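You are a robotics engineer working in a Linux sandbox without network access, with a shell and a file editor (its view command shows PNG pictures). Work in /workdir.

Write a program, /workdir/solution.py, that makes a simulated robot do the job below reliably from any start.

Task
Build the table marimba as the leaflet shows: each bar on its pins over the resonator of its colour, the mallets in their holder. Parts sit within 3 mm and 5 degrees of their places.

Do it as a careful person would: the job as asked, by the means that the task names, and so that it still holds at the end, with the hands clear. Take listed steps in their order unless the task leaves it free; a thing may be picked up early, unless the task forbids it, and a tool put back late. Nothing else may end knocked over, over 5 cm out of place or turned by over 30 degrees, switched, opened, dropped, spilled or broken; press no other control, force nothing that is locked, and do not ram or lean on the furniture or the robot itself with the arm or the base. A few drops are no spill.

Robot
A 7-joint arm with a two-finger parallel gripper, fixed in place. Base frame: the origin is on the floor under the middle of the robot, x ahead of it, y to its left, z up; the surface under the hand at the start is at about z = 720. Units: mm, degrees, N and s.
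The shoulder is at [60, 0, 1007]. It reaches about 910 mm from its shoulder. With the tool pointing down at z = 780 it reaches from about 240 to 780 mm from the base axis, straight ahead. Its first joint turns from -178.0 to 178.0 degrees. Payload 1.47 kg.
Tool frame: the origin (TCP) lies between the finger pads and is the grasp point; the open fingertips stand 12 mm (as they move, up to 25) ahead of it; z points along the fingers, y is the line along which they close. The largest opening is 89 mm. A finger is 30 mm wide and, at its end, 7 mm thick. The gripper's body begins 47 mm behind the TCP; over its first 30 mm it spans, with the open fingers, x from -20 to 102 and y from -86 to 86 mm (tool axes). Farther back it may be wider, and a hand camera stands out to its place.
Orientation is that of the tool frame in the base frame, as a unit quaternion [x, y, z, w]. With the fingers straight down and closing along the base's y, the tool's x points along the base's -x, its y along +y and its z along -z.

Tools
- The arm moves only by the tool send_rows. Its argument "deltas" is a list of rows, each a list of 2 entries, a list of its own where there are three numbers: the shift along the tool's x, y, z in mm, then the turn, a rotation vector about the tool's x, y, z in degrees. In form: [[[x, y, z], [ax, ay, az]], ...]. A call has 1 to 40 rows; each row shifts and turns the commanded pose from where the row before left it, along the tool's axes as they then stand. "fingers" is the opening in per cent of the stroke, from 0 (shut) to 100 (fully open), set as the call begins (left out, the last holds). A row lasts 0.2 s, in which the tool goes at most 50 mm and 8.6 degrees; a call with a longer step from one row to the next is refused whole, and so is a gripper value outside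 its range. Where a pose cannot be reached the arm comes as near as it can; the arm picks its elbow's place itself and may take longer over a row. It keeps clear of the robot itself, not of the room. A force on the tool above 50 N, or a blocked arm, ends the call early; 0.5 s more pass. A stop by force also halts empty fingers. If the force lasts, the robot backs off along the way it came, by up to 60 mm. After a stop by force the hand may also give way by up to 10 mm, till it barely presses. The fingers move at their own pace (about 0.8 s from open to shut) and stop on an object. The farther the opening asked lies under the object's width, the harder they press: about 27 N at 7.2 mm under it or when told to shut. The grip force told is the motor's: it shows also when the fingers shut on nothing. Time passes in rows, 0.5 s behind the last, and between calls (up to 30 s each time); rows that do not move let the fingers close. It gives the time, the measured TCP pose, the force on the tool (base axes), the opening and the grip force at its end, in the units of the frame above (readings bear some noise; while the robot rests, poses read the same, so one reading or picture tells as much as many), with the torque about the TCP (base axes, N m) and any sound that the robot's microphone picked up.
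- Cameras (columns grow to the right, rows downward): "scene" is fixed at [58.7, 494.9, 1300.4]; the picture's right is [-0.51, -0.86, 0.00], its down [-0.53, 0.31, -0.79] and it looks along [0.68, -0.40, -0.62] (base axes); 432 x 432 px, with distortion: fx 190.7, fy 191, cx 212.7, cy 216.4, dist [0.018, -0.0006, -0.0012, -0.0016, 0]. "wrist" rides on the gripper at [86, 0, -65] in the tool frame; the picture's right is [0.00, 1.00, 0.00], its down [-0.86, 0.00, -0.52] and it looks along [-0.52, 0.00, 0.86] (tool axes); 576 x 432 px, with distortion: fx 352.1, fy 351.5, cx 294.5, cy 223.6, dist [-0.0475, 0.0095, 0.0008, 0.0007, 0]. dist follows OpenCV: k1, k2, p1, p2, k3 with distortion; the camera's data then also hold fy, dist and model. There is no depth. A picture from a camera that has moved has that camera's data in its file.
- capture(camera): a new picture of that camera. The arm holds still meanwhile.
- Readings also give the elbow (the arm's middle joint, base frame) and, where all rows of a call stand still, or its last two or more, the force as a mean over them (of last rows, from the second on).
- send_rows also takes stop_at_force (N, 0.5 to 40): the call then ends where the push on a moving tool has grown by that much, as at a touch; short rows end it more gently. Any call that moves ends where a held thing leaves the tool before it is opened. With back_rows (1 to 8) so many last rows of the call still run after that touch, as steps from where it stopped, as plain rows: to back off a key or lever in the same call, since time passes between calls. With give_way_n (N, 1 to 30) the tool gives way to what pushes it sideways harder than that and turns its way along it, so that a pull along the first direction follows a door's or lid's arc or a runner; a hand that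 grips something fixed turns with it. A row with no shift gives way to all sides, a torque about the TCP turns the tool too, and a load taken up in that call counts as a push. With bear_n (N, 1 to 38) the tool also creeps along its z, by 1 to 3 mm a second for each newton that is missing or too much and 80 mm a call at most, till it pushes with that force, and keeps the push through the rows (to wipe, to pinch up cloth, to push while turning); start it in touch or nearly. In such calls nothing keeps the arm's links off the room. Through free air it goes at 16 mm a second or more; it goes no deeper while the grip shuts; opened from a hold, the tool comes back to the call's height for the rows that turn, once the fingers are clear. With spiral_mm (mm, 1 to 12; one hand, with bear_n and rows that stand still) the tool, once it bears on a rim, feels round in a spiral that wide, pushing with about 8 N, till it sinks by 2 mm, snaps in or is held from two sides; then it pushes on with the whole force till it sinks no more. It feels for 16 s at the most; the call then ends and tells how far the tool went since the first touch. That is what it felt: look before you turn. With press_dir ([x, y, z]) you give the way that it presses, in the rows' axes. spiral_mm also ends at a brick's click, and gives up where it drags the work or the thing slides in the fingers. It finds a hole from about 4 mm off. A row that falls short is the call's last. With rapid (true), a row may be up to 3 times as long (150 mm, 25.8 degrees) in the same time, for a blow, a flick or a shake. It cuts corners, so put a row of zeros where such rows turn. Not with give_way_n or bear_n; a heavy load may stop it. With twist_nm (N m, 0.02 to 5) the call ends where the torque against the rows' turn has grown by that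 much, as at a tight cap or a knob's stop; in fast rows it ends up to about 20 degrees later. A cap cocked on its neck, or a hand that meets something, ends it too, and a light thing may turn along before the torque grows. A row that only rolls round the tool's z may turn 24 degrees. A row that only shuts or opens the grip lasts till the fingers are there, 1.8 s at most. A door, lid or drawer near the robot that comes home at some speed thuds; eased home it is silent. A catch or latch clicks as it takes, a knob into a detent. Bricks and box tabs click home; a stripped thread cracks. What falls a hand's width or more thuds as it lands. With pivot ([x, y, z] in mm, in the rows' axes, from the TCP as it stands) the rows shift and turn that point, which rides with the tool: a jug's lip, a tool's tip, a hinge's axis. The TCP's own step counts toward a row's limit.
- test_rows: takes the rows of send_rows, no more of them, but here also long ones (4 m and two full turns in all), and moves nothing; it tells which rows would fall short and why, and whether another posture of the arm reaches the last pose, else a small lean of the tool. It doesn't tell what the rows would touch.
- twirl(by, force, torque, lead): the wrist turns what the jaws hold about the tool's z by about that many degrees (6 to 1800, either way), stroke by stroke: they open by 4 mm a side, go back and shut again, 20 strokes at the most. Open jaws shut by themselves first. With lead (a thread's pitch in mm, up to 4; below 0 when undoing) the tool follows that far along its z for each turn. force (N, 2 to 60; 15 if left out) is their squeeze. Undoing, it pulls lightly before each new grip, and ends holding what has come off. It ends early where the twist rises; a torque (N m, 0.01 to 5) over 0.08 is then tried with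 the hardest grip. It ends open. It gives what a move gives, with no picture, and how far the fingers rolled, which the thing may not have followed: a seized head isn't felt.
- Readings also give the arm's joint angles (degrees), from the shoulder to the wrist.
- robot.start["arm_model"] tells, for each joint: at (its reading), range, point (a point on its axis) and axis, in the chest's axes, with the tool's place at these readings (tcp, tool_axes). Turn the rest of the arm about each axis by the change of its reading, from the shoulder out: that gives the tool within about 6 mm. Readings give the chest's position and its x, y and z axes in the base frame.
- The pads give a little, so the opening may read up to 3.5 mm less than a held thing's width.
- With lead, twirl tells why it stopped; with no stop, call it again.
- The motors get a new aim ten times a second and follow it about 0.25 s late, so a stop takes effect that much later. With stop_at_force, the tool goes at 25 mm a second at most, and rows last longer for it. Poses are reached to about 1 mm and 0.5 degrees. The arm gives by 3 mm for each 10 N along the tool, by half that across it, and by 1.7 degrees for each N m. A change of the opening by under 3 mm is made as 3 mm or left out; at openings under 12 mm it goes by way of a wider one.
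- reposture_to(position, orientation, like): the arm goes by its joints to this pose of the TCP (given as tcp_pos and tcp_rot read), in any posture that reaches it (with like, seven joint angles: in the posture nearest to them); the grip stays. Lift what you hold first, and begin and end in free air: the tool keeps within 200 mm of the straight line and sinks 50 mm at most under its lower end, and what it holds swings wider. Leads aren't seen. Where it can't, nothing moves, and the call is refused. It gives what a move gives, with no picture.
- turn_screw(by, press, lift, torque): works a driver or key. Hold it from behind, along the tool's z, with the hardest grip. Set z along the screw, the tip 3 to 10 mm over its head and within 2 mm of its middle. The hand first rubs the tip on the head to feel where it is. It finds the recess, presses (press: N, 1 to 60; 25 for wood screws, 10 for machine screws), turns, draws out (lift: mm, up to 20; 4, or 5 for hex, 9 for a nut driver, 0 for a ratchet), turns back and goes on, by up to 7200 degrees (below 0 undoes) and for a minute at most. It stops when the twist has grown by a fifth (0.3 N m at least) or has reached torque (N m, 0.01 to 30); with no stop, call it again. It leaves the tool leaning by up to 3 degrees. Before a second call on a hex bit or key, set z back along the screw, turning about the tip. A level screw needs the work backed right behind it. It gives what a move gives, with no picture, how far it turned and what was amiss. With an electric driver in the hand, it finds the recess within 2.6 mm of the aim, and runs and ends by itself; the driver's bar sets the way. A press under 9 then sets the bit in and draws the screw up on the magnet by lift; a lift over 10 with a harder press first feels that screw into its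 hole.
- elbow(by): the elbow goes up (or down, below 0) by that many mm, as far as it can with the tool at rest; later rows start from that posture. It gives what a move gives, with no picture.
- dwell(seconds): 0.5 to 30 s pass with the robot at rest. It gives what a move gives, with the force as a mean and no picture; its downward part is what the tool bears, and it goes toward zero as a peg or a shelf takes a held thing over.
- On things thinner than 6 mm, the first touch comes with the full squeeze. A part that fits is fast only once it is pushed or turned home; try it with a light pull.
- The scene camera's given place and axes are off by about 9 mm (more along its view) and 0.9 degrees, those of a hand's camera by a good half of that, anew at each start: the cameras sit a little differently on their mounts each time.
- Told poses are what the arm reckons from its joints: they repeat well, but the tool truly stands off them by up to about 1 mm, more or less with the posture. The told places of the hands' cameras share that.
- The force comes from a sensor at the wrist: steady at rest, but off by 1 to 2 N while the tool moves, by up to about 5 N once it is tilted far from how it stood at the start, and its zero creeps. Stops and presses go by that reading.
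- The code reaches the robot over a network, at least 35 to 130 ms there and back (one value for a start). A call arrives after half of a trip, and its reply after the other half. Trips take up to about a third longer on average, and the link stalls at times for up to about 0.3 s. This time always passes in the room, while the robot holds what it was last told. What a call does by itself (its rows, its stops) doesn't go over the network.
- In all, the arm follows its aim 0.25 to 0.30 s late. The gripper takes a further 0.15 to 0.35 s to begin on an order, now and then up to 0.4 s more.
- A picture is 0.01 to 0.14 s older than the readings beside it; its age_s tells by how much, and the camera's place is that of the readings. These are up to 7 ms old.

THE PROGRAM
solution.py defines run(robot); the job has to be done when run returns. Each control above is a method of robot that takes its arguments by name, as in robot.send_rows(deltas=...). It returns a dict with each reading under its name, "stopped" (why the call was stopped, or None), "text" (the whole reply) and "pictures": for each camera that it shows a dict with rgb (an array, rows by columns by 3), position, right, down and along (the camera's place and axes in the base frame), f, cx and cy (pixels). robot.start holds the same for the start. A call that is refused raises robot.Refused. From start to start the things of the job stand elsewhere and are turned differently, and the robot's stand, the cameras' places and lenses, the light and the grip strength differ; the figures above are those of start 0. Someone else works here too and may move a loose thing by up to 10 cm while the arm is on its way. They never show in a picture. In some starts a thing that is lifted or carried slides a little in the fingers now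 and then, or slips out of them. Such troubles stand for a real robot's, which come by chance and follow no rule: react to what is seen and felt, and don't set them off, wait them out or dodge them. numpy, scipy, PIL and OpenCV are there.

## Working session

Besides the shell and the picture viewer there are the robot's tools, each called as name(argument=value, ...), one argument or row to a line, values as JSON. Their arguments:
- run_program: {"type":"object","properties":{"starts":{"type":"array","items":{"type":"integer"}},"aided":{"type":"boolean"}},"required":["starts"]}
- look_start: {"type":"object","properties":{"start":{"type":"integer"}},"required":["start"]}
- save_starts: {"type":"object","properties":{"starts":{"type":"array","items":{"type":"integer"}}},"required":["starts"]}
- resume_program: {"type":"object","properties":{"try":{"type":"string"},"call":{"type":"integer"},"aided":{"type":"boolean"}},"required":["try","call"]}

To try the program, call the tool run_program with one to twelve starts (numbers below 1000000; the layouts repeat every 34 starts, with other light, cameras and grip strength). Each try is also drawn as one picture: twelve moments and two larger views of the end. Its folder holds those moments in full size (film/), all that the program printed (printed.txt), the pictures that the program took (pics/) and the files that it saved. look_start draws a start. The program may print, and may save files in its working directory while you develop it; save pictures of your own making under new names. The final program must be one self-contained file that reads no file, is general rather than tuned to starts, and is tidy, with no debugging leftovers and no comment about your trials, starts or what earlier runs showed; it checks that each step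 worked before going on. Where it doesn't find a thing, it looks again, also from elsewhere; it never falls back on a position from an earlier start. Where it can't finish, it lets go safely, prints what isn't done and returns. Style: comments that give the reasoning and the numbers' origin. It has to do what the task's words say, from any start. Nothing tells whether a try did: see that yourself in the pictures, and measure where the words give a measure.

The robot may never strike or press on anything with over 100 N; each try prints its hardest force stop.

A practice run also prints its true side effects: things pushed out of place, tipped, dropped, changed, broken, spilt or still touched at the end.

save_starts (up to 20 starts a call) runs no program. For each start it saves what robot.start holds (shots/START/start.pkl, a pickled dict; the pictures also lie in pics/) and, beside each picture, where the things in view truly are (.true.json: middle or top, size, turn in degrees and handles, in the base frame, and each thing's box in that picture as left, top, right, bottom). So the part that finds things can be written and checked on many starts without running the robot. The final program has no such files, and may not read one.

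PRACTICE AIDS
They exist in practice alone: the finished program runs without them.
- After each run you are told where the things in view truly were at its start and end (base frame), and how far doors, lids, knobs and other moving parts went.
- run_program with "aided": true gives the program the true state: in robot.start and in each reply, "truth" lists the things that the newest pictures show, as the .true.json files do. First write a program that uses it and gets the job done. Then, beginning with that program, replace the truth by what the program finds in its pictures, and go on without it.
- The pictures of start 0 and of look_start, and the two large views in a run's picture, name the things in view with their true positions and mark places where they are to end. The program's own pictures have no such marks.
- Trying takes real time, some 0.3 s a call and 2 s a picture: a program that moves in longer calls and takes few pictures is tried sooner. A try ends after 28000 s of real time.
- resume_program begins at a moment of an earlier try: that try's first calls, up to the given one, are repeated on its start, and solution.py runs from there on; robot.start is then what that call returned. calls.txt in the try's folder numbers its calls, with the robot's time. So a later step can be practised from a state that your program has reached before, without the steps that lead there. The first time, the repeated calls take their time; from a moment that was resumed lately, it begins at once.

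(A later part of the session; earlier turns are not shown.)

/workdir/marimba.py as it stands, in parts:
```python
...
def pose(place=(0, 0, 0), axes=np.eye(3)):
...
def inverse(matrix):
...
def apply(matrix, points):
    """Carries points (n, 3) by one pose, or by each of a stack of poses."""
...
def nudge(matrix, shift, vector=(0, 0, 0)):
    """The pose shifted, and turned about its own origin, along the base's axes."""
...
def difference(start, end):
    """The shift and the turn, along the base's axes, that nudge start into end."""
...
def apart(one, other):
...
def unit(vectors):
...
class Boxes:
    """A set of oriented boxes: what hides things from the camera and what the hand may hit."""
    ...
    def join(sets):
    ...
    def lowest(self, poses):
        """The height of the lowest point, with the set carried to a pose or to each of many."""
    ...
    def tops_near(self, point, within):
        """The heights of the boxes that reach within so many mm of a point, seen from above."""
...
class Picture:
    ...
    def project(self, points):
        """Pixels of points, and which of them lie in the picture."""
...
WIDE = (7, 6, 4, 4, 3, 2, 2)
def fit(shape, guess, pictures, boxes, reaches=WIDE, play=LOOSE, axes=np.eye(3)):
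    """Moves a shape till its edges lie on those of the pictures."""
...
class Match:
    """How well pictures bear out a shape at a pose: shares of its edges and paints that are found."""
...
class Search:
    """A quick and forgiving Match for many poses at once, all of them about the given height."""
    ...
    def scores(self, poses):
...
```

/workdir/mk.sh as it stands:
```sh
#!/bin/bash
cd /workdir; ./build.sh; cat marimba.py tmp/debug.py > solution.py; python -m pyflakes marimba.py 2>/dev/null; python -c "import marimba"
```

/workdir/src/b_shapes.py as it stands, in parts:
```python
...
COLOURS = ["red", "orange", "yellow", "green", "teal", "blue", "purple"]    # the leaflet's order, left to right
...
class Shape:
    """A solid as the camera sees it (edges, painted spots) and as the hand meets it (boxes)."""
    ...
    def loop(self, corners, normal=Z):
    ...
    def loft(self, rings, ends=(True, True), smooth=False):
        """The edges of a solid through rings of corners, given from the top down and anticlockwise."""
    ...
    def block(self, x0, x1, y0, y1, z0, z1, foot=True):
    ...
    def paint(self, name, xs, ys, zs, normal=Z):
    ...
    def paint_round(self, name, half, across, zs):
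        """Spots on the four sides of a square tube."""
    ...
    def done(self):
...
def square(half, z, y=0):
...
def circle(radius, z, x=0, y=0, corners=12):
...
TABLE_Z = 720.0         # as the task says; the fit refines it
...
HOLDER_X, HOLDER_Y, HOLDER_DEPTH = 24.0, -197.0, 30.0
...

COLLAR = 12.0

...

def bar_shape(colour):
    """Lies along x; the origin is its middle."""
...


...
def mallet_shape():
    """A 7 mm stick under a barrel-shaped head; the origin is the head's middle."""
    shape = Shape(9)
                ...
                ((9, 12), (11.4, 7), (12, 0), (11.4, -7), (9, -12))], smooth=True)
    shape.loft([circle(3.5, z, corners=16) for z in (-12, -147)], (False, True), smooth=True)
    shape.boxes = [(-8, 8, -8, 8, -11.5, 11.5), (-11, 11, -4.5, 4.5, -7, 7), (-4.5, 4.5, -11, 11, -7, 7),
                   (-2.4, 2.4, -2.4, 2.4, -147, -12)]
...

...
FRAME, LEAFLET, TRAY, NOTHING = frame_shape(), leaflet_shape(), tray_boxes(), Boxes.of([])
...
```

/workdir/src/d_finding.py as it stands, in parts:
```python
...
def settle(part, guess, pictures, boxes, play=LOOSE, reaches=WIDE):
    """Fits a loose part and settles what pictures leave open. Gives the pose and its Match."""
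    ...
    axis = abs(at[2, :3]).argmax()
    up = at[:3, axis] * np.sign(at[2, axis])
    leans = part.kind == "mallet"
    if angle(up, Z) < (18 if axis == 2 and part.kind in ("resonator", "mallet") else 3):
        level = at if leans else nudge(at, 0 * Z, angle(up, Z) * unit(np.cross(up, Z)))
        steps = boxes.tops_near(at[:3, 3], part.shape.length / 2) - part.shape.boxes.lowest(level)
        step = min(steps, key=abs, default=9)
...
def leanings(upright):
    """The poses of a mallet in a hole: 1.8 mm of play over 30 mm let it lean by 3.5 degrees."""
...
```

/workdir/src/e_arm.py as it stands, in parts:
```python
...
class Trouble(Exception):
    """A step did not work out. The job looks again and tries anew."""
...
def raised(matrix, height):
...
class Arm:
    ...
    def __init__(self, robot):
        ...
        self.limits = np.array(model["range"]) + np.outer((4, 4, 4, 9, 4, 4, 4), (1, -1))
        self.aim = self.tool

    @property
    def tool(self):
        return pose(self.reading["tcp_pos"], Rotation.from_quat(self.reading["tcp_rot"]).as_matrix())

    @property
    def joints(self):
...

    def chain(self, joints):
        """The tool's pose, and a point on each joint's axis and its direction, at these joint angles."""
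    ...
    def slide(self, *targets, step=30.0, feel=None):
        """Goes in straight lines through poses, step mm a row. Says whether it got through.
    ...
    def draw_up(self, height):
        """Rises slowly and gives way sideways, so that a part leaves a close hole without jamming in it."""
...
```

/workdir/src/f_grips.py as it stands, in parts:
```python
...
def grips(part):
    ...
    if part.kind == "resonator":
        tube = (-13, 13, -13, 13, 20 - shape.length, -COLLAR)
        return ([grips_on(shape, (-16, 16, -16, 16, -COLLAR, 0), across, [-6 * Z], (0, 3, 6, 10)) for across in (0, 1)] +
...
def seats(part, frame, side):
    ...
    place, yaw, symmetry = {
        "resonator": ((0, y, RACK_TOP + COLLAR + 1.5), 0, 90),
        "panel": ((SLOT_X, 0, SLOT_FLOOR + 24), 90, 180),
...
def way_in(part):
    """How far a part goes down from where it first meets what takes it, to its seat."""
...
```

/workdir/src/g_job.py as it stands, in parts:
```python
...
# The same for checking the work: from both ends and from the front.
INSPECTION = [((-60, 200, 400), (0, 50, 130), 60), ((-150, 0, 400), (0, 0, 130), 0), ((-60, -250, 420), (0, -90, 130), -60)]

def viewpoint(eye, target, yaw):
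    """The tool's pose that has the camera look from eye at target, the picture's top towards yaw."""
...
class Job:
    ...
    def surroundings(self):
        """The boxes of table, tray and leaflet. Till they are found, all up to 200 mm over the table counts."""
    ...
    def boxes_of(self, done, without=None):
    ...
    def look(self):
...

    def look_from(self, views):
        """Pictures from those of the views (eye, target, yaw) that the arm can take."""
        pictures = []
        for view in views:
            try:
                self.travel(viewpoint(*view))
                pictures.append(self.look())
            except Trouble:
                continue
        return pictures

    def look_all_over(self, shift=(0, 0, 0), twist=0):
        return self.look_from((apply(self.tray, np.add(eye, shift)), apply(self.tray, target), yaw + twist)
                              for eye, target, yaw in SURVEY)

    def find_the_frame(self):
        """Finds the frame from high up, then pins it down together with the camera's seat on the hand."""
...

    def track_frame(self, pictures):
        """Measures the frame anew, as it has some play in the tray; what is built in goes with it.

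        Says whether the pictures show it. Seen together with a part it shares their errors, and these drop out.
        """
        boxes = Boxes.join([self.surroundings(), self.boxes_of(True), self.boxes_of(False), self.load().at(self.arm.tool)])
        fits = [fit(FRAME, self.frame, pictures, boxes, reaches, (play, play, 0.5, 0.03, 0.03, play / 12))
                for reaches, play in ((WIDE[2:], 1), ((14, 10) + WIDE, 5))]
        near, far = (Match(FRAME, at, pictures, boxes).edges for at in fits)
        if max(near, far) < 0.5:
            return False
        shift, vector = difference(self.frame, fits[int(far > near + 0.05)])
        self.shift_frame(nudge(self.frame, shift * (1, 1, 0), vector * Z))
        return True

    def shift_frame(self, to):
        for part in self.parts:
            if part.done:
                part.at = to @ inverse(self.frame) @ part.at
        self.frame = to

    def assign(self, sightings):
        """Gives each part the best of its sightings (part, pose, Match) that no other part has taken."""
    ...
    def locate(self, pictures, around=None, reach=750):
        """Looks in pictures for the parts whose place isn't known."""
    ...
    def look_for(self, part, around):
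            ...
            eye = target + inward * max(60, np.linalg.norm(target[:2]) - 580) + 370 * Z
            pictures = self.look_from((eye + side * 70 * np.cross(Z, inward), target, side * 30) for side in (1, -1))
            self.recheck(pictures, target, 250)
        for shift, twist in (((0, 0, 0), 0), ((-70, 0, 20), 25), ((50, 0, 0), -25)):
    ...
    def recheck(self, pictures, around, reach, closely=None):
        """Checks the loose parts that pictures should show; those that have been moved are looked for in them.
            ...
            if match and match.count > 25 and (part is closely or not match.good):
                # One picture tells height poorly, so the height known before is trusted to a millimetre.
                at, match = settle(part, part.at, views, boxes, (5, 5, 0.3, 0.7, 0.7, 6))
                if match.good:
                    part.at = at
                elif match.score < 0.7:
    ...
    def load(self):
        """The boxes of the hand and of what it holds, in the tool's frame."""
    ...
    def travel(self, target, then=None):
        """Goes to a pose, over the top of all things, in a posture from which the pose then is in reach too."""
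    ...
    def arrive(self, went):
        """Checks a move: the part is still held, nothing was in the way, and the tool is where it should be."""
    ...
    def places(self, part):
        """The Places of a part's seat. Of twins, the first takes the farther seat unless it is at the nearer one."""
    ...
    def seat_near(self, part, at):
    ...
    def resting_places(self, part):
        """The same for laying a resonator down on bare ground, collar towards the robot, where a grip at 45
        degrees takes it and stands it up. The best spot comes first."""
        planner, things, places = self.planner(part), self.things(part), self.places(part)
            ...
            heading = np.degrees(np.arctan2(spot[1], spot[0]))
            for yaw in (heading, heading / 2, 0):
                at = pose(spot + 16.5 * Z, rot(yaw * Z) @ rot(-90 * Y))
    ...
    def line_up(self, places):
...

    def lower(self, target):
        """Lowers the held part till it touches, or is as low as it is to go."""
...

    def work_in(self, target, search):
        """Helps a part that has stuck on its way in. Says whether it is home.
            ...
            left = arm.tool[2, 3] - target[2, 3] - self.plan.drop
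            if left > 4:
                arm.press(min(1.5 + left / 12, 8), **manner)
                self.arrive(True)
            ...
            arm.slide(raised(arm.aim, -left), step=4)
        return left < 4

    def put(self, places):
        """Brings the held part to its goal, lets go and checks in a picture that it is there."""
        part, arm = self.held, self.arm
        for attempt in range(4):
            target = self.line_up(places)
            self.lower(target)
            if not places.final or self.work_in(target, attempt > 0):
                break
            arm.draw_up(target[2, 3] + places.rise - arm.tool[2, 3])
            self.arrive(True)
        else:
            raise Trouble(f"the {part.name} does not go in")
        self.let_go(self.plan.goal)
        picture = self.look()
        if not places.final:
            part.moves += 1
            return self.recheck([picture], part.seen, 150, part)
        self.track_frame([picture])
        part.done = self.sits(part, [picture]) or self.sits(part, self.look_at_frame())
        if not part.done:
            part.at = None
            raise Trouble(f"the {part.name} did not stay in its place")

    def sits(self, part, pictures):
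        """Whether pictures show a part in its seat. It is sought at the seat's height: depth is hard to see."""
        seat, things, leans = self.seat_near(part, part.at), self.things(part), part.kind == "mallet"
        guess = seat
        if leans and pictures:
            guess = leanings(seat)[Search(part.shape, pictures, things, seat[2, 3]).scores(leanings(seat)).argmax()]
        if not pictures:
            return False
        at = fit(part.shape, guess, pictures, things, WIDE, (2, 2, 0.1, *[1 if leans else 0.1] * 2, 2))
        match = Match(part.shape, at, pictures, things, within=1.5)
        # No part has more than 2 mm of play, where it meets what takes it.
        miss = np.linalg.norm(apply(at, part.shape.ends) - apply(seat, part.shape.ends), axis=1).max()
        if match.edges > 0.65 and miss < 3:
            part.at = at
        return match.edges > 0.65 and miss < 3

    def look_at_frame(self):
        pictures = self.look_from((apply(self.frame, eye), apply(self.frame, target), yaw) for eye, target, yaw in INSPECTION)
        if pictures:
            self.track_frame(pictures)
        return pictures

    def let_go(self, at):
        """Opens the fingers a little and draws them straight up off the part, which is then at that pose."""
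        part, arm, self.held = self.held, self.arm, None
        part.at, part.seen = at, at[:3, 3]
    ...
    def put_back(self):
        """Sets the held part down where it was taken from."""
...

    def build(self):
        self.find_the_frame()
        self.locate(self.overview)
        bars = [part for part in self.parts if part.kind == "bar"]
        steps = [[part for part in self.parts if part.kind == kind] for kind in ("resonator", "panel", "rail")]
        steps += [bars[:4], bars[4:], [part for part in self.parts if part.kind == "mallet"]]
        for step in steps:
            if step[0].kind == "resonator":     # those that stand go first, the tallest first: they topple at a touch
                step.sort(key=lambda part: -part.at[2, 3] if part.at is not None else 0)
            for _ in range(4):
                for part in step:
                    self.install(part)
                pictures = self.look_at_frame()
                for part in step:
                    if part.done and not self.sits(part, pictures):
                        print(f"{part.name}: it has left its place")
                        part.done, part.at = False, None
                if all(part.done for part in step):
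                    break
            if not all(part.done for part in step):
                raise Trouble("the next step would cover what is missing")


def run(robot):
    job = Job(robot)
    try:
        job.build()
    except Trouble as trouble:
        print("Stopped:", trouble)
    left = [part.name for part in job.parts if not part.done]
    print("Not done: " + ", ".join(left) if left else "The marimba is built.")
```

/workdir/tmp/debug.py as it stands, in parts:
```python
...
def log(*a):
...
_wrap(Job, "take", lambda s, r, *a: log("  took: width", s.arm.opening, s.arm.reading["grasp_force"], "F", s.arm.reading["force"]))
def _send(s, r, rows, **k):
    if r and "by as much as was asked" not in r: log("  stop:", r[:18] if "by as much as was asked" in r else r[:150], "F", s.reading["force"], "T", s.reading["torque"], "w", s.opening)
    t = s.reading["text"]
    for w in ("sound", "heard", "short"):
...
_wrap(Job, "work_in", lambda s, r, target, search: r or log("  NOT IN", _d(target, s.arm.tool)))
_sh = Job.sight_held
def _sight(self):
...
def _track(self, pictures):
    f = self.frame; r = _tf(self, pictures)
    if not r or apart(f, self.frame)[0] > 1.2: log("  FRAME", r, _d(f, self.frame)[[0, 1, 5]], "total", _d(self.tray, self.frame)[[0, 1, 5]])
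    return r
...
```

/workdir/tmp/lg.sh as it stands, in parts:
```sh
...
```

View /workdir/tmp/o.png

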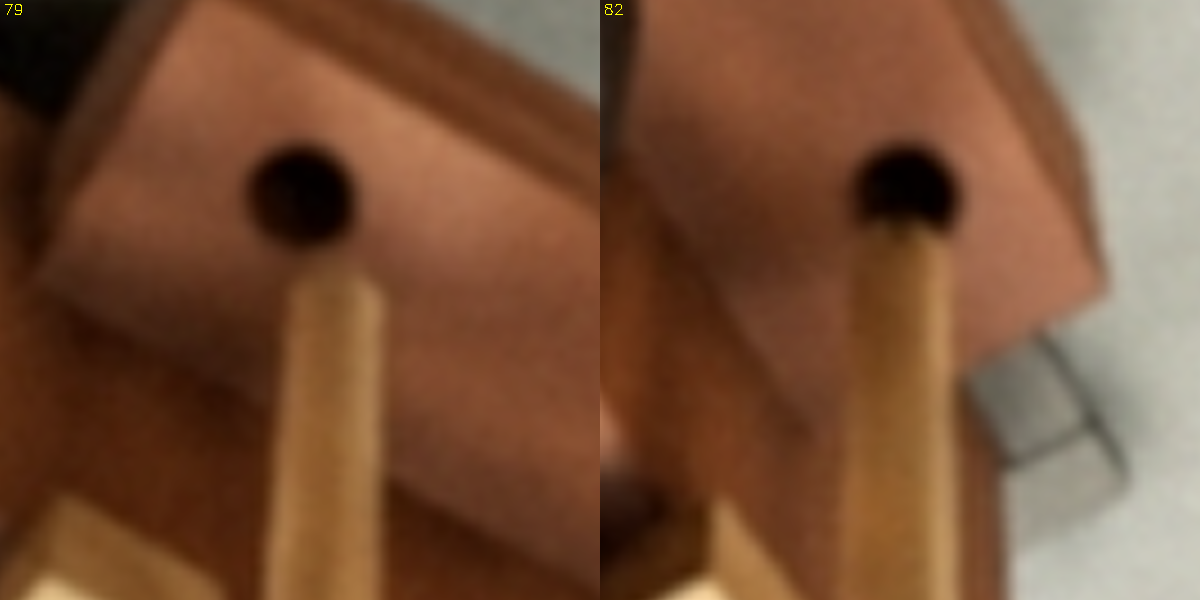

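```bash
cd /workdir && cat > tmp/e1.py <<'E'
import sys; sys.path.insert(0,'tmp')
from ed import *
B='src/b_shapes.py'
block(B,'COLLAR = 12.0','def bar_shape','''COLLAR, TAPER = 13.5, 16.0


def resonator_shape(colour):
    """A square tube with a blunt point; the origin is in the middle of the collar's top, whose edges are bevelled."""
    length = 105 - 8 * COLOURS.index(colour)
    shape = Shape(4.5)
    shape.loft([square(15.7, 0), square(15.7, -COLLAR)])
    shape.loft([square(13, -COLLAR), square(13, TAPER - length), square(4, -length)], (False, True))
    shape.loop(square(10.25, 0))
    shape.boxes = [(-16, 16, -16, 16, -COLLAR, 0), (-13, 13, -13, 13, TAPER - length, -COLLAR),
                   (-8, 8, -8, 8, 7 - length, TAPER - length), (-4, 4, -4, 4, -length, 7 - length)]
    shape.paint(colour, (-13, 13), (-13, 0, 13), [0])
    shape.paint(colour, [0], (-13, 13), [0])
    shape.paint_round(colour, 16, (-11, 0, 11), [-COLLAR / 2])
    shape.paint_round("pale", 13, (-6, 6), np.linspace(-23, 20 - length, 3))
    shape.length, shape.ends = length, np.outer((-COLLAR, TAPER - length), Z)
    return shape.done()


''')
sub(B,'''    shape.loft([circle(3.5, z, corners=16) for z in (-12, -147)], (False, True), smooth=True)
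''','''    shape.loft([circle(radius, z, corners=16) for radius, z in ((3.5, -12), (3.5, -140), (1.2, -147))],
               (False, True), smooth=True)
''')
sub(B,'''"""A 7 mm stick under a barrel-shaped head;''','''"""A pointed 7 mm stick under a barrel-shaped head;''')
F='src/f_grips.py'
sub(F,'20 - shape.length, -COLLAR)','TAPER - shape.length, -COLLAR)')
sub(F,'RACK_TOP + COLLAR + 1.5','RACK_TOP + COLLAR')
D='src/d_finding.py'
sub(D,'''    up = at[:3, axis] * np.sign(at[2, axis])
    leans''','''    up = at[:3, axis] * np.sign(at[2, axis])
    if part.kind == "resonator" and axis < 2:       # lying, it is propped up by its collar, which stands out by 3 mm
        up = unit(up + 3 / (part.shape.length - COLLAR - TAPER) * at[:3, 2])
    leans''')
sub(D,'boxes.tops_near(at[:3, 3], part.shape.length / 2)','boxes.tops_near(apply(at, part.shape.corners.mean(0)), part.shape.length / 2)')
A='src/e_arm.py'
sub(A,'''        self.aim = self.tool

    @property
    def tool''','''        self.limits[5, 0] = 18      # with the sixth joint near 0 the wrist is straight, and may flip over
        self.aim = self.tool

    @property
    def tool''')
sub(A,'''    def chain(self''','''    @property
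    def wrench(self):
        return np.array([self.reading["force"], self.reading["torque"]], float)

    def chain(self''')
J='src/g_job.py'
sub(J,'((-150, 0, 400), (0, 0, 130), 0)','((-130, 0, 390), (10, 0, 120), 135)')
block(J,'    def look_from(self, views):','    def look_all_over','''    def look_from(self, views):
        """Pictures from those of the views (eye, target, yaw) that the arm can take, at another yaw if need be."""
        pictures = []
        for eye, target, yaw in views:
            for twist in (0, 30, -30, 60, -60):
                try:
                    self.travel(viewpoint(eye, target, yaw + twist))
                except Trouble:
                    continue
                pictures.append(self.look())
                break
        return pictures

''')
block(J,'    def track_frame(self','    def assign(self','''    def track_frame(self, pictures):
        """Measures the frame anew, as it has some 3 mm of play in the tray; what is built in goes with it.

        Seen together with a part it shares that picture's errors, and these drop out. But one picture may show few
        edges across the frame, so it takes several to tell of a larger shift.
        """
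        boxes = Boxes.join([self.surroundings(), self.boxes_of(True), self.boxes_of(False)] +
                           ([self.held.shape.boxes.at(self.arm.tool @ inverse(self.plan.hold))] if self.held else []))
        searches = [(WIDE[2:], 0.3, 0.05)] + (len(pictures) > 1) * [((12, 9) + WIDE, 5, 0)]
        fits = []
        for reaches, play, bonus in searches:
            at = fit(FRAME, self.frame, pictures, boxes, reaches, (play, play, 0.5, 0.03, 0.03, play / 6))
            fits.append((Match(FRAME, at, pictures, boxes).edges + bonus, at))
        edges, at = max(fits, key=lambda pair: pair[0])
        if edges > 0.55:
            shift, vector = difference(self.frame, at)
            before, self.frame = self.frame, nudge(self.frame, shift * (1, 1, 0), vector * Z)
            for part in self.parts:
                if part.done:
                    part.at = self.frame @ inverse(before) @ part.at

''')
sub(J,'''            pictures = self.look_from((eye + side * 70 * np.cross(Z, inward), target, side * 30) for side in (1, -1))
''','''            heading = np.degrees(np.arctan2(target[1], target[0]))
            pictures = self.look_from((eye + side * 70 * np.cross(Z, inward), target, heading - side * 75)
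                                      for side in (1, -1))
''')
sub(J,'''                # One picture tells height poorly, so the height known before is trusted to a millimetre.
                at, match = settle(part, part.at, views, boxes, (5, 5, 0.3, 0.7, 0.7, 6))
                if match.good:
''','''                # One picture tells height poorly, so unless it clearly says otherwise the height stays as known.
                kept = settle(part, part.at, views, boxes, (5, 5, 0.3, 0.7, 0.7, 6))
                loose = settle(part, part.at, views, boxes, reaches=(12, 9) + WIDE)
                at, match = loose if loose[1].edges > kept[1].edges + 0.07 else kept
                if match.good:
''')
sub(J,'''        """The same for laying a resonator down on bare ground, collar towards the robot, where a grip at 45
        degrees takes it and stands it up. The best spot comes first."""''','''        """The same for laying a resonator down on bare ground, turned so that a grip at 45 degrees can take it
        and stand it up. The best spot comes first."""''')
sub(J,'for yaw in (heading, heading / 2, 0):','for yaw in heading + np.sign(spot[1]) * np.array((-60, 60, -100, 100, 0)):')
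block(J,'    def lower(self','    def work_in','''    def start_in(self, target):
        """Starts a long part into its seat. Gives the target, mended by what was felt, or None if an end stays out.

        An end that lands beside its slot or dowel makes hardly any force, since the part turns in the fingers at
        0.4 N m, but it shows in the torque. That end is rubbed about in steps of 1.5 mm, less than its play.
        """
        arm, mouth = self.arm, way_in(self.held)
        arm.slide(raised(target, mouth + 4), step=3)
        free, along, end = arm.wrench, self.plan.goal[:3, 0], np.zeros(3)
        for back, aside in ((0, 0), (1.5, 0), (0, 1.5), (0, -1.5), (1.5, -1.5), (1.5, 1.5)):
            tried = nudge(target, aside * np.cross(Z, end) - back * end)
            self.arrive(arm.slide(raised(tried, mouth - 4), step=2))
            force, torque = arm.wrench - free
            tipping = np.cross(Z, torque) @ along
            if force[2] < 3 and abs(tipping) < 0.15:
                return tried
            end = end if end.any() else along * np.copysign(1, tipping)
        # The ends are out of the camera's sight: the part may well stand out farther at this one than thought.
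        self.plan = self.plan._replace(hold=inverse(nudge(self.plan.goal, 1.5 * end)) @ self.plan.goal @ self.plan.hold)
        return None

    def lower(self, target):
        """Lowers the held part till it touches, or is as low as it is to go."""
        arm, drop = self.arm, self.plan.drop
        above = arm.aim[2, 3] - target[2, 3]
        end = raised(target, drop or -4)
        if above > 14:
            arm.slide(raised(target, above - 2), step=3)
        if above - drop < 14 or arm.slide(raised(end, 10), step=4.5, feel=7):
            arm.slide(end, step=2, feel=6)
        self.arrive(True)

''')
sub(J,'''            if left > 4:
''','''            if left > 4.5:
''')
sub(J,'return left < 4\n','return left < 6\n')
block(J,'    def put(self','    def sits(self','''    def put(self, places):
        """Brings the held part to its goal, lets go and checks in a picture that it is there."""
        part, arm = self.held, self.arm
        for attempt in range(5):
            target = self.line_up(places)
            height = arm.aim[2, 3]
            if places.final and part.kind in ("panel", "rail"):
                target = self.start_in(target)
            if target is not None:
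                self.lower(target)
                if not places.final or self.work_in(target, attempt > 0):
                    break
            arm.draw_up(height - arm.tool[2, 3])
            self.arrive(True)
            if attempt % 2:
                self.look_at_frame()
        else:
            raise Trouble(f"the {part.name} does not go in")
        if places.final and part.kind == "mallet":
            # On its point it would topple right across the hole's play. With the head moved 4 mm aside it rests on
            # the rim, its point in the hole's middle, and its own middle stays within 2.5 mm of the axis.
            outward = self.plan.goal[:3, 3] - apply(self.frame, HOLDER_Y * Y)
            arm.slide(arm.aim @ pose(np.copysign(4, outward @ arm.aim[:3, 1]) * Y), step=1)
        self.let_go(self.plan.goal)
        picture = self.look()
        if not places.final:
            part.moves += 1
            self.recheck([picture], part.seen, 150, part)
            return
        self.track_frame([picture])
        part.done = self.sits(part, [picture]) or self.sits(part, self.look_at_frame())
        if not part.done:
            part.at = None
            raise Trouble(f"the {part.name} did not stay in its place")

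''')
block(J,'    def sits(self','    def look_at_frame','''    def sits(self, part, pictures):
        """Whether pictures show a part in its seat. It is sought at the seat's height: depth is hard to see."""
        guess = seat = self.seat_near(part, part.at)
        things, leans = self.things(part), part.kind == "mallet"
        if leans:
            guess = leanings(seat)[Search(part.shape, pictures, things, seat[2, 3]).scores(leanings(seat)).argmax()]
        at = fit(part.shape, guess, pictures, things, WIDE, (2, 2, 0.1, *[1 if leans else 0.1] * 2, 2))
        # No part has more than 2 mm of play where it meets what takes it.
        miss = np.linalg.norm(apply(at, part.shape.ends) - apply(seat, part.shape.ends), axis=1).max()
        if miss > 3 or Match(part.shape, at, pictures, things, within=1.5).edges < 0.65:
            return False
        part.at = at
        return True

''')
block(J,'    def look_at_frame','    def let_go','''    def look_at_frame(self):
        pictures = self.look_from((apply(self.frame, eye), apply(self.frame, target), yaw)
                                  for eye, target, yaw in INSPECTION)
        if not pictures:
            raise Trouble("the arm finds no way to look at the frame")
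        self.track_frame(pictures)
        return pictures

''')
block(J,'    def build(self',None,'''    def build(self):
        """Goes through the leaflet's steps. Each is checked from three sides before the next one covers it."""
        self.find_the_frame()
        self.locate(self.overview)
        resonators, panel, rails, bars, mallets = ([part for part in self.parts if part.kind == kind]
                                                   for kind in ("resonator", "panel", "rail", "bar", "mallet"))
        # Those that stand go first, the tallest first: they topple at a touch.
        resonators.sort(key=lambda part: 0 if part.at is None else -part.at[2, 3])
        for step in (resonators, panel, rails, bars[:4], bars, bars + mallets):
            for _ in range(4):
                for part in step:
                    self.install(part)
                pictures = self.look_at_frame()
                for part in step:
                    if part.done and not self.sits(part, pictures):
                        print(f"{part.name}: it has left its place")
                        part.done, part.at = False, None
                if all(part.done for part in step):
                    break
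            else:
                raise Trouble("a step of the leaflet could not be finished")

    def give_up(self):
        """Sets down what is held and takes the hand out of the way."""
        try:
            if self.held:
                self.put_back()
            self.arm.slide(raised(self.arm.aim, max(0.0, TABLE_Z + 250 - self.load().lowest(self.arm.aim))), feel=10)
        except Trouble as trouble:
            print("The hand could not be taken away:", trouble)


def run(robot):
    job = Job(robot)
    try:
        job.build()
    except Trouble as trouble:
        print("Stopped:", trouble)
        job.give_up()
    left = [part.name for part in job.parts if not part.done]
    print("Not done: " + ", ".join(left) if left else "The marimba is built.")
''')
G='tmp/debug.py'
sub(G,'if not r or apart(f, self.frame)[0] > 1.2: log("  FRAME", r,','if self.frame is f or apart(f, self.frame)[0] > 1.0: log("  FRAME", len(pictures),')
sub(G,'_sh = Job.sight_held','''_si = Job.start_in
def _start(self, target):
    n = _S.get("sends", 0); r = _si(self, target)
    log("  start_in" if _S["sends"] - n == 2 else "  RUBBED", _S["sends"] - n - 2, r is not None and _d(target, r), "W", self.arm.wrench.ravel())
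    return r
Job.start_in = _start
_sh = Job.sight_held''')
sub(G,'def _send(s, r, rows, **k):\n','def _send(s, r, rows, **k):\n    _S["sends"] = _S.get("sends", 0) + 1\n')
sub('tmp/lg.sh','/PRESS|','/PRESS|RUBBED|')
E
python tmp/e1.py && ./mk.sh
```

```text
(no output)
```

run_program(
  starts=[20,3,26],
)

```text
start 20: the program ran to its end; ended at 604 s after 370 calls; force stops 0; side effects: none; picture: runs/014_start20/film.png
truly, at the start (base frame, mm): red resonator middle [640.0, 310.0, 781.0], turned -90.0 degrees; red marimba bar middle [493.0, -300.0, 742.0], turned -90.0 degrees; orange resonator middle [640.0, -245.0, 777.0], turned -90.0 degrees; orange marimba bar middle [516.0, 245.0, 742.0], turned -80.0 degrees; yellow resonator middle [698.0, 438.0, 773.0], turned -164.0 degrees; yellow marimba bar middle [509.0, 327.0, 742.0], turned -84.0 degrees; green resonator middle [677.0, -365.0, 769.0], turned 1.0 degrees; green marimba bar middle [493.0, -245.0, 742.0], turned -90.0 degrees; teal resonator middle [700.0, 288.0, 765.0], turned 177.0 degrees; teal marimba bar middle [478.0, 472.0, 736.0], turned 155.0 degrees; blue resonator middle [693.0, -286.0, 761.0], turned 133.0 degrees; blue marimba bar middle [527.0, -348.0, 742.0], turned 89.0 degrees; purple resonator middle [640.0, 365.0, 757.0], turned -90.0 degrees; purple marimba bar middle [378.0, 331.0, 726.0], turned -179.0 degrees; inlaid front panel middle [501.0, 10.0, 753.0], turned -90.0 degrees; pin rail middle [457.0, 10.0, 745.0], turned -90.0 degrees
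truly, at the end (base frame, mm): red marimba bar middle [627.0, 150.0, 870.0], turned -90.0 degrees; orange marimba bar middle [626.0, 106.0, 870.0], turned -90.0 degrees; yellow resonator middle [625.0, 60.0, 813.0], turned -90.0 degrees; yellow marimba bar middle [625.0, 60.0, 870.0], turned -90.0 degrees; green resonator middle [625.0, 15.0, 817.0], turned -180.0 degrees; green marimba bar middle [625.0, 15.0, 870.0], turned -90.0 degrees; teal resonator middle [625.0, -30.0, 821.0], turned 90.0 degrees; teal marimba bar middle [626.0, -30.0, 870.0], turned 90.0 degrees; blue resonator middle [625.0, -75.0, 825.0], turned 90.0 degrees; blue marimba bar middle [625.0, -75.0, 870.0], turned 90.0 degrees; purple resonator middle [625.0, -120.0, 829.0], turned -180.0 degrees; purple marimba bar middle [378.0, 331.0, 726.0], turned -179.0 degrees; inlaid front panel middle [559.0, 15.0, 820.0], turned -90.0 degrees; pin rail middle [585.0, 16.0, 866.0], turned 93.0 degrees; marimba mallet middle [640.0, -415.0, 808.0], turned -90.0 degrees; pin rail middle [665.0, 16.0, 866.0], turned -93.0 degrees
purple bar: the hand finds no room to take the purple bar
purple bar: the hand finds no room to take the purple bar
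purple bar: the hand finds no room to take the purple bar
purple bar: the hand finds no room to take the purple bar
Stopped: a step of the leaflet could not be finished
Not done: purple bar, mallet, mallet

start 3: the program ran to its end; ended at 826 s after 516 calls; force stops 0; side effects: none; picture: runs/014_start3/film.png
truly, at the start (base frame, mm): red resonator middle [627.0, 314.0, 742.0], turned 38.0 degrees; red marimba bar middle [393.0, -300.0, 742.0], turned -90.0 degrees; orange resonator middle [606.0, -340.0, 777.0], turned -161.0 degrees; orange marimba bar middle [393.0, 255.0, 742.0], turned -90.0 degrees; yellow resonator middle [597.0, 505.0, 734.0], turned 160.0 degrees; yellow marimba bar middle [492.0, 464.0, 734.0], turned 5.0 degrees; green resonator middle [540.0, -355.0, 769.0], turned -90.0 degrees; green marimba bar middle [393.0, -245.0, 742.0], turned -90.0 degrees; teal resonator middle [604.0, 235.0, 765.0], turned 89.0 degrees; teal marimba bar middle [381.0, 467.0, 732.0], turned 97.0 degrees; blue resonator middle [540.0, -300.0, 761.0], turned -90.0 degrees; blue marimba bar middle [433.0, -369.0, 742.0], turned 83.0 degrees; purple resonator middle [629.0, 387.0, 757.0], turned 83.0 degrees; purple marimba bar middle [393.0, 310.0, 742.0], turned -90.0 degrees; inlaid front panel middle [401.0, 10.0, 753.0], turned -90.0 degrees; pin rail middle [357.0, 10.0, 745.0], turned -90.0 degrees
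truly, at the end (base frame, mm): red resonator middle [524.0, 149.0, 805.0], turned 0.0 degrees; red marimba bar middle [524.0, 150.0, 870.0], turned -90.0 degrees; orange marimba bar middle [524.0, 105.0, 870.0], turned -90.0 degrees; yellow marimba bar middle [523.0, 59.0, 870.0], turned -90.0 degrees; green resonator middle [524.0, 14.0, 817.0], turned 0.0 degrees; green marimba bar middle [523.0, 15.0, 870.0], turned -90.0 degrees; teal resonator middle [524.0, -31.0, 821.0], turned -90.0 degrees; teal marimba bar middle [524.0, -30.0, 870.0], turned 90.0 degrees; blue resonator middle [524.0, -76.0, 825.0], turned -90.0 degrees; blue marimba bar middle [524.0, -76.0, 870.0], turned -90.0 degrees; purple resonator middle [524.0, -121.0, 829.0], turned 0.0 degrees; purple marimba bar middle [524.0, -121.0, 870.0], turned -90.0 degrees; inlaid front panel middle [458.0, 14.0, 820.0], turned -90.0 degrees; pin rail middle [484.0, 14.0, 866.0], turned -87.0 degrees; marimba mallet middle [504.0, -179.0, 856.0], turned 30.0 degrees; pin rail middle [564.0, 15.0, 866.0], turned -93.0 degrees
blue resonator: the blue resonator slipped out of the fingers
yellow bar: the yellow bar slipped out of the fingers
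The marimba is built.

start 26: the program ran to its end; ended at 840 s after 490 calls; force stops 0; side effects: none; picture: runs/014_start26/film.png
truly, at the start (base frame, mm): red resonator middle [540.0, 410.0, 781.0], turned -90.0 degrees; red marimba bar middle [393.0, -200.0, 742.0], turned -90.0 degrees; orange resonator middle [603.0, -167.0, 777.0], turned -104.0 degrees; orange marimba bar middle [393.0, 355.0, 742.0], turned -90.0 degrees; yellow resonator middle [540.0, 520.0, 773.0], turned -90.0 degrees; yellow marimba bar middle [393.0, 465.0, 742.0], turned -90.0 degrees; green resonator middle [613.0, -224.0, 769.0], turned 143.0 degrees; green marimba bar middle [393.0, -145.0, 742.0], turned -90.0 degrees; teal resonator middle [603.0, 371.0, 765.0], turned 36.0 degrees; teal marimba bar middle [455.0, 564.0, 737.0], turned -20.0 degrees; blue resonator middle [494.0, -261.0, 761.0], turned 88.0 degrees; blue marimba bar middle [393.0, -255.0, 742.0], turned -90.0 degrees; purple resonator middle [615.0, 528.0, 757.0], turned 53.0 degrees; purple marimba bar middle [345.0, 417.0, 742.0], turned -89.0 degrees; inlaid front panel middle [401.0, 110.0, 753.0], turned -90.0 degrees; pin rail middle [357.0, 110.0, 745.0], turned -90.0 degrees
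truly, at the end (base frame, mm): red resonator middle [525.0, 250.0, 805.0], turned -90.0 degrees; red marimba bar middle [524.0, 250.0, 870.0], turned -90.0 degrees; orange resonator middle [524.0, 205.0, 809.0], turned 91.0 degrees; orange marimba bar middle [525.0, 205.0, 870.0], turned -90.0 degrees; yellow resonator middle [524.0, 160.0, 813.0], turned -90.0 degrees; yellow marimba bar middle [525.0, 160.0, 870.0], turned -90.0 degrees; green resonator middle [525.0, 115.0, 817.0], turned -90.0 degrees; green marimba bar middle [525.0, 115.0, 870.0], turned -90.0 degrees; teal resonator middle [525.0, 70.0, 821.0], turned 90.0 degrees; teal marimba bar middle [525.0, 70.0, 870.0], turned -90.0 degrees; blue resonator middle [525.0, 25.0, 825.0], turned 90.0 degrees; blue marimba bar middle [524.0, 25.0, 870.0], turned -90.0 degrees; purple resonator middle [524.0, -20.0, 829.0], turned 90.0 degrees; purple marimba bar middle [525.0, -20.0, 870.0], turned -90.0 degrees; inlaid front panel middle [459.0, 114.0, 820.0], turned -90.0 degrees; pin rail middle [484.0, 115.0, 866.0], turned -87.0 degrees
teal bar: the fingers did not close on the teal bar as they should
The marimba is built.
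```

```bash
cd /workdir; N=45 W=150 tmp/lg.sh 014; grep -h "mallet" runs/014_start{3,26}/log.txt | sed 's/  */ /g' | grep -i sit
```

```text
== 014_start20 [604] cpu 63 pictures 82
[210] BLUE RESONATOR [ 693. -286. 794.] cost 1.5 w32/46 tilt 0/0 drop 0 final True
[238] FRAME 1 [ 1.13 -0.15 0.02] total [ 0.47 -0.14 0.05]
[442] YELLOW BAR [510. 327. 742.] cost 2.0 w28/42 tilt 0/0 drop 0 final True
[460] FRAME 1 [0. 0. 0.] total [-0.17 0.25 0.05]
[554] PURPLE BAR [379. 331. 726.] cost 8.0 w28/42 tilt 0/0 drop 0 final True
[559] ! approach the hand finds no room to take the purple bar
[570] ! approach the hand finds no room to take the purple bar
[581] ! approach the hand finds no room to take the purple bar
[592] ! approach the hand finds no room to take the purple bar
== 014_start26 [840] cpu 72 pictures 101
[29] RED RESONATOR [540. 410. 834.] cost 1.9 w32/46 tilt 0/0 drop 0 final True
[85] PRESS {'give_way_n': 2} [525. 251.1 878. ] F [1.3, 0.3, 3.3]
[512] TEAL BAR [455. 565. 737.] cost 2.7 w28/42 tilt 11/10 drop 0 final True
[530] ! take the fingers did not close on the teal bar as they should
[530] BLUE BAR [ 393. -255. 742.] cost 1.5 w28/42 tilt 0/0 drop 0 final True
[536] located; missing ['teal bar']
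[559] PURPLE BAR [345. 417. 742.] cost 2.4 w28/42 tilt 2/10 drop 0 final True
[566] located; missing ['teal bar']
[648] MALLET [ 468. -312. 876.] cost 1.9 w24/38 tilt 2/0 drop 0 final True
[676] PRESS {'give_way_n': 2} [550. -81.2 965.6] F [0.1, 1.0, 6.0]
[676] NOT IN [ 1.62 0.18 29.93 -0.01 -0.6 0.26]
[686] PRESS {'give_way_n': 2} [550.5 -82.3 965.3] F [0.3, 1.1, 5.7]
[704] PRESS {'spiral_mm': 3} [549.9 -79.3 963. ] F [-0.1, -0.5, 4.7]
[704] NOT IN [ 0.67 2.81 25.01 -0.21 0.14 -0.08]
[737] MALLET [ 540. -315. 876.] cost 1.9 w24/38 tilt 0/0 drop 0 final True
[765] PRESS {'give_way_n': 2} [500.3 -81.3 965.7] F [0.1, 1.2, 5.9]
[765] NOT IN [ 1.9 0.1 31.88 0.02 -0.47 0.17]
[776] PRESS {'give_way_n': 2} [499.6 -81.5 965.6] F [-0.2, 1.5, 4.6]
[794] PRESS {'spiral_mm': 3} [499.1 -78.7 962.8] F [0.4, -0.7, 4.5]
[794] NOT IN [ 0.54 2.88 29.12 -0.15 0.02 -0.16]
== 014_start3 [826] cpu 76 pictures 109
[137] BLUE RESONATOR [ 538. -301. 794.] cost 1.6 w32/46 tilt 0/0 drop 0 final True
[157] swing False the held thing left the tool; the commanded pose is now the measured one [ -9. -1. 0. 112. 0. 69. 81.] [-19. 8. -2. 100. 0. 72. 26.]
[157] ! put the blue resonator slipped out of the fingers
[157] PURPLE RESONATOR [628. 385. 786.] cost 1.5 w32/46 tilt 0/0 drop 0 final True
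[164] located; missing ['blue resonator']
[186] RED RESONATOR [658. 271. 744.] cost 1.3 w26/40 tilt 2/0 drop 0 final False
[194] located; missing ['blue resonator']
[216] located; missing ['blue resonator']
[216] RED RESONATOR [385. 535. 737.] cost 6.8 w32/46 tilt 38/50 drop 0 final True
[225] located; missing ['blue resonator']
[249] YELLOW RESONATOR [612. 545. 737.] cost 1.9 w26/40 tilt 3/0 drop 0 final False
[254] located; missing ['blue resonator']
[278] located; missing ['blue resonator']
[278] YELLOW RESONATOR [445. 536. 737.] cost 1.7 w26/40 tilt 3/0 drop 0 final False
[289] located; missing ['blue resonator']
[306] located; missing ['blue resonator']
[306] YELLOW RESONATOR [384. 534. 737.] cost 6.9 w32/46 tilt 47/40 drop 5 final True
[313] located; missing ['blue resonator']
[328] FRAME 1 [-1.02 -0.25 0.05] total [-0.86 -0.15 0.08]
[396] PANEL [399. 9. 753.] cost 1.0 w6/20 tilt 10/10 drop 0 final True
[417] RUBBED 1 [-0. -1.5 -0. 0. 0. 0. ] W [ 2.1 1. 0. 0.01 -0.02 0.03]
[548] YELLOW BAR [492. 463. 734.] cost 2.8 w28/42 tilt 6/0 drop 0 final True
[564] stop: stopped in row 4: the held thing left the tool; the commanded pose is now the measured one F [0.5, 0.1, 0.5] T [-0.02, 0.08, 0.0] w 0.0
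[564] ! put the yellow bar slipped out of the fingers
[564] GREEN BAR [ 391. -246. 742.] cost 1.3 w28/42 tilt 10/10 drop 0 final True
[571] located; missing ['yellow bar']
[775] MALLET [ 537. -416. 876.] cost 1.9 w24/38 tilt 0/0 drop 0 final True
[803] PRESS {'give_way_n': 2} [ 499.1 -182.9 965.5] F [0.2, 1.1, 5.0]
[803] NOT IN [ 1.28 0.05 29.68 0.07 -0.46 -0.03]
[775] sits mallet 1 edges 0.91 n 41 [ 3.03 -7.3 -0.25 2.57 1.09 -0.21]
[816] sits mallet 1 edges 0.91 n 41 [ 7.3 5.96 -0.26 -2.34 2.77 0.02]
[826] sits mallet 3 edges 0.91 n 43 [ 3.19 -7.65 -0.15 3.29 1.16 -0.17]
[826] sits mallet 3 edges 0.90 n 44 [ 7.49 6.02 -0.28 -2.45 3.23 -0.06]
[737] sits mallet 1 edges 0.91 n 41 [ 3.34 -0.54 -0.07 0.54 1.45 -0.01]
[829] sits mallet 1 edges 0.91 n 41 [ 6.42 5.26 -0.25 -1.97 2.82 0.16]
[840] sits mallet 3 edges 0.91 n 41 [ 3.68 -0.87 -0.06 0.15 2.2 0.12]
[840] sits mallet 3 edges 0.91 n 43 [ 6.28 5.13 -0.26 -2.02 2.6 -0.02]
```

```bash
cd /workdir && for r in 014_start26 014_start3; do sed 's/  */ /g' runs/$r/log.txt | cut -c1-130 | awk '/MALLET/{p=1} p' | grep -v "sits .* 3 edges" | sed 's/ q \[.*//' | head -62; echo; done
```

```text
[648] MALLET [ 468. -312. 876.] cost 1.9 w24/38 tilt 2/0 drop 0 final True hold [ 0. 0. 11.28]
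[654] pic 82 lag [-0.41 0.73 0.42 -0.04 0.05 0.12]
[654] approach: moved [-0.33 1.83 -0.03 -0.93 0.34 -6.2 ]
[662] took: width 23.6 25.6 F [-0.6, 0.2, -0.1]
[667] pic 83 lag [-0.53 0.66 0.73 0.05 -0.09 0.23]
[667] held: change [-0.01 0.02 -0.04 0.01 -0.04 0. ] edges 0.82 paint 0.88 n 53
[670] lowered [ 1.12 0.08 29.93 0.16 -0.4 0.26] F [-0.1, 0.5, 0.6] T [-0.04, -0.1, 0.01]
[676] PRESS {'give_way_n': 2} [550. -81.2 965.6] F [0.1, 1.0, 6.0]
[676] NOT IN [ 1.62 0.18 29.93 -0.01 -0.6 0.26]
[678] pic 84 lag [-0.02 -0.24 -0.46 0.19 0.16 -0.27]
[678] held: change [-1.36 0.02 2.3 -1.33 -1.28 -0.02] edges 0.85 paint 1.00 n 50
[681] lowered [ 0.67 -0.39 27.41 0.12 0.05 -0.08] F [-0.4, 0.6, 0.5] T [-0.01, -0.11, 0.0]
[686] PRESS {'give_way_n': 2} [550.5 -82.3 965.3] F [0.3, 1.1, 5.7]
[704] PRESS {'spiral_mm': 3} [549.9 -79.3 963. ] F [-0.1, -0.5, 4.7]
[704] NOT IN [ 0.67 2.81 25.01 -0.21 0.14 -0.08]
[710] pic 85 lag [-0.55 0.27 -0.08 0.02 0. 0.17]
[716] pic 86 lag [-0.41 -0.21 0.26 -0.05 -0.22 0.11]
[722] pic 87 lag [-0.42 0.39 0.42 0.19 -0.2 0.07]
[727] pic 88 lag [-0.9 0.07 0.1 -0.08 -0.09 0.07]
[727] held: change [ 0.16 0.28 0.25 -0.99 -0.19 -0.01] edges 0.85 paint 1.00 n 49
[732] lowered [ 0.07 -0.16 -2.45 -0.1 0.09 0.04] F [-0.5, 0.7, 2.1] T [-0.11, -0.02, 0.0]
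[737] pic 89 lag [-0.88 -0.21 0.74 0.1 -0.04 0.04]
[737] sits mallet 1 edges 0.91 n 41 [ 3.34 -0.54 -0.07 0.54 1.45 -0.01]
[737] MALLET [ 540. -315. 876.] cost 1.9 w24/38 tilt 0/0 drop 0 final True hold [ 0. 0. 11.28]
[743] pic 90 lag [-0.37 0.05 0.3 -0. -0.15 0.08]
[743] approach: moved [ 0.71 1.34 -0.02 -0.75 0.59 -6.52]
[750] took: width 23.6 25.2 F [-0.5, 0.4, 0.0]
[756] pic 91 lag [-0.68 0.1 -0.24 0.06 -0.08 0.12]
[756] held: change [ 1.32 0.15 -2.19 0.04 -0.65 0.04] edges 0.82 paint 0.92 n 53
[760] lowered [ 1.4 0.4 31.98 -0.09 0.1 0.06] F [0.0, 0.4, 0.4] T [-0.01, -0.05, -0.01]
[765] PRESS {'give_way_n': 2} [500.3 -81.3 965.7] F [0.1, 1.2, 5.9]
[765] NOT IN [ 1.9 0.1 31.88 0.02 -0.47 0.17]
[768] pic 92 lag [-0.45 -0.08 0.51 -0.09 0.06 0.21]
[768] held: change [-0.18 0.13 -0.15 -0.63 -0.14 -0.01] edges 0.79 paint 0.89 n 53
[770] lowered [ 1.04 0.48 32.12 -0.15 -0.56 0.06] F [0.0, 0.4, 0.7] T [-0.01, -0.09, 0.0]
[776] PRESS {'give_way_n': 2} [499.6 -81.5 965.6] F [-0.2, 1.5, 4.6]
[794] PRESS {'spiral_mm': 3} [499.1 -78.7 962.8] F [0.4, -0.7, 4.5]
[794] NOT IN [ 0.54 2.88 29.12 -0.15 0.02 -0.16]
[800] pic 93 lag [-0.55 -0.14 0.26 0.06 -0.07 -0.13]
[806] pic 94 lag [-0.12 -0.31 -0.03 0.2 -0.09 0.02]
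[813] pic 95 lag [-0. 0.2 0.64 0.11 0.06 0.21]
[818] pic 96 lag [-0.62 0.4 0.06 0.08 -0.13 -0.04]
[818] held: change [-5.11 -0.42 4.23 -2.11 0.92 0.02] edges 0.85 paint 0.92 n 49
[819] pic 97 lag [-0.36 0.33 0.01 -0.09 -0.3 -0.06]
[819] held: change [ 0.11 -0.08 0.12 -0.07 0.02 0. ] edges 0.79 paint 0.96 n 44
[824] lowered [-0.53 0.08 -3.32 -0.04 0.11 -0.1 ] F [-0.1, 0.5, -0.3] T [-0.13, -0.14, -0.01]
[829] pic 98 lag [-0.04 0.01 1.2 -0.08 -0.33 -0.04]
[829] sits mallet 1 edges 0.91 n 41 [ 6.42 5.26 -0.25 -1.97 2.82 0.16]
[832] pic 99 lag [-0.16 0.79 0.66 0.12 -0.29 0.28]
[835] pic 100 lag [ 0.29 0.1 0.93 -0.16 -0.06 -0.08]
[840] pic 101 lag [-0.13 -0.06 0.37 0.08 -0.29 0.2 ]
[840] cpu 72 pictures 101

[743] MALLET [ 465. -413. 876.] cost 1.9 w24/38 tilt 2/0 drop 0 final True hold [ 0. 0. 11.28]
[748] pic 98 lag [-1.23 -0.87 -0.32 0.31 -0.03 -0.32]
[748] approach: moved [ 0.17 2.08 -0.04 -1.08 0.49 0.11]
[755] took: width 23.8 27.7 F [0.3, 0.4, -0.1]
[760] pic 99 lag [-0.4 -0.1 -0.84 0.19 0.16 0.06]
[760] held: change [-3.17 0.7 2.71 -2.01 0.22 0.03] edges 0.89 paint 1.00 n 50
[764] pic 100 lag [-0.83 -0.43 -0.89 0.25 -0.09 0.11]
[764] held: change [ 0.11 0.06 0.11 -0.01 -0.02 -0. ] edges 0.87 paint 1.00 n 50
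[770] lowered [ 0.08 0.16 -3.31 0.13 -0.41 0.02] F [0.9, 0.0, 0.8] T [-0.08, -0.04, 0.01]
[775] pic 101 lag [-0.52 0.34 0.9 -0.09 -0.17 0.14]
[775] sits mallet 1 edges 0.91 n 41 [ 3.03 -7.3 -0.25 2.57 1.09 -0.21]
[775] MALLET [ 537. -416. 876.] cost 1.9 w24/38 tilt 0/0 drop 0 final True hold [ 0. 0. 11.28]
[781] pic 102 lag [ 0.03 -0.04 0.66 0.06 -0.02 0.25]
[781] approach: moved [ 0.53 -0.14 -0. -0.15 0.45 -2.85]
[789] took: width 23.8 28.4 F [0.0, 0.8, 0.3]
[795] pic 103 lag [-1.06 -0.1 -0.14 -0.06 0.07 -0.18]
[795] held: change [ 0.03 -0.5 0.11 0.37 -0.06 0. ] edges 0.84 paint 0.83 n 52
[798] lowered [ 1.28 0.05 29.88 0.41 -0.23 -0.14] F [0.4, 0.8, 1.0] T [-0.03, 0.06, 0.01]
[803] PRESS {'give_way_n': 2} [ 499.1 -182.9 965.5] F [0.2, 1.1, 5.0]
[803] NOT IN [ 1.28 0.05 29.68 0.07 -0.46 -0.03]
[805] pic 104 lag [-0.2 -0.49 0.76 -0.01 0.53 -0.06]
[805] held: change [-4.54 0.36 3.12 -0.51 0.15 -0.03] edges 0.88 paint 0.98 n 53
[806] pic 105 lag [-0.37 -0.18 0.28 -0.1 0.14 -0.01]
[806] held: change [ 0.05 0.09 0.09 0.03 -0.04 -0. ] edges 0.88 paint 0.98 n 53
[811] lowered [ 0.12 0.08 -3.43 -0.07 0.12 0. ] F [0.4, 0.3, 0.1] T [-0.05, 0.06, 0.01]
[816] pic 106 lag [-0.45 -0.23 0.75 -0.05 0.37 0.03]
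[816] sits mallet 1 edges 0.91 n 41 [ 7.3 5.96 -0.26 -2.34 2.77 0.02]
[818] pic 107 lag [-1.29 0.05 -0.06 -0.13 -0.05 -0.23]
[822] pic 108 lag [-0.06 0.03 -0.05 0.07 -0.19 -0.1 ]
[826] pic 109 lag [-0.63 -0.5 0.42 0.09 -0.1 0.12]
[826] cpu 76 pictures 109
```

```bash
cd /workdir && export OMP_NUM_THREADS=1 OPENBLAS_NUM_THREADS=1 && cat > tmp/t21.py <<'E'
from pv import *
ims=[];ids=[]
for run,n in [('014_start26',83),('014_start26',84),('014_start26',88),('014_start26',91),('014_start26',97),('014_start3',100),('014_start3',103),('014_start3',105)]:
    p,st=getpic('runs/'+run,n);at=p.tool@inverse(st['hold'])
    im=draw(p,[(K['mallet'],at),(FRAME,st['frame'])],4)
    c=p.project(apply(p.tool,(0,0,45))[None])[0][0]*4
    ims.append(cv2.getRectSubPix(im,(230,1000),(float(c[0]),float(c[1]))));ids.append(n)
    print(n,inverse(st['hold'])[:3,3],apply(inverse(st['hold']),(0,0,-147)))
grid(ims,8,'tmp/o.png',ids)
E
python tmp/t21.py
```

```text
83 [ 0.33  0.14 11.39] [  0.79   0.29 158.39]
84 [ 0.32  0.16 11.36] [  0.67   0.28 158.36]
88 [-1.04  0.18 13.66] [ -3.96   3.72 160.59]
91 [ 0.5   0.21 11.72] [  0.45   0.23 158.72]
97 [-3.47  0.06 13.61] [ -3.22   7.02 160.45]
100 [-2.64  0.57 14.45] [ -2.09   5.38 161.37]
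103 [ 0.32  0.6  11.74] [  0.11   1.06 158.74]
105 [-4.19  0.45 14.97] [ -4.19   1.28 161.96]
```

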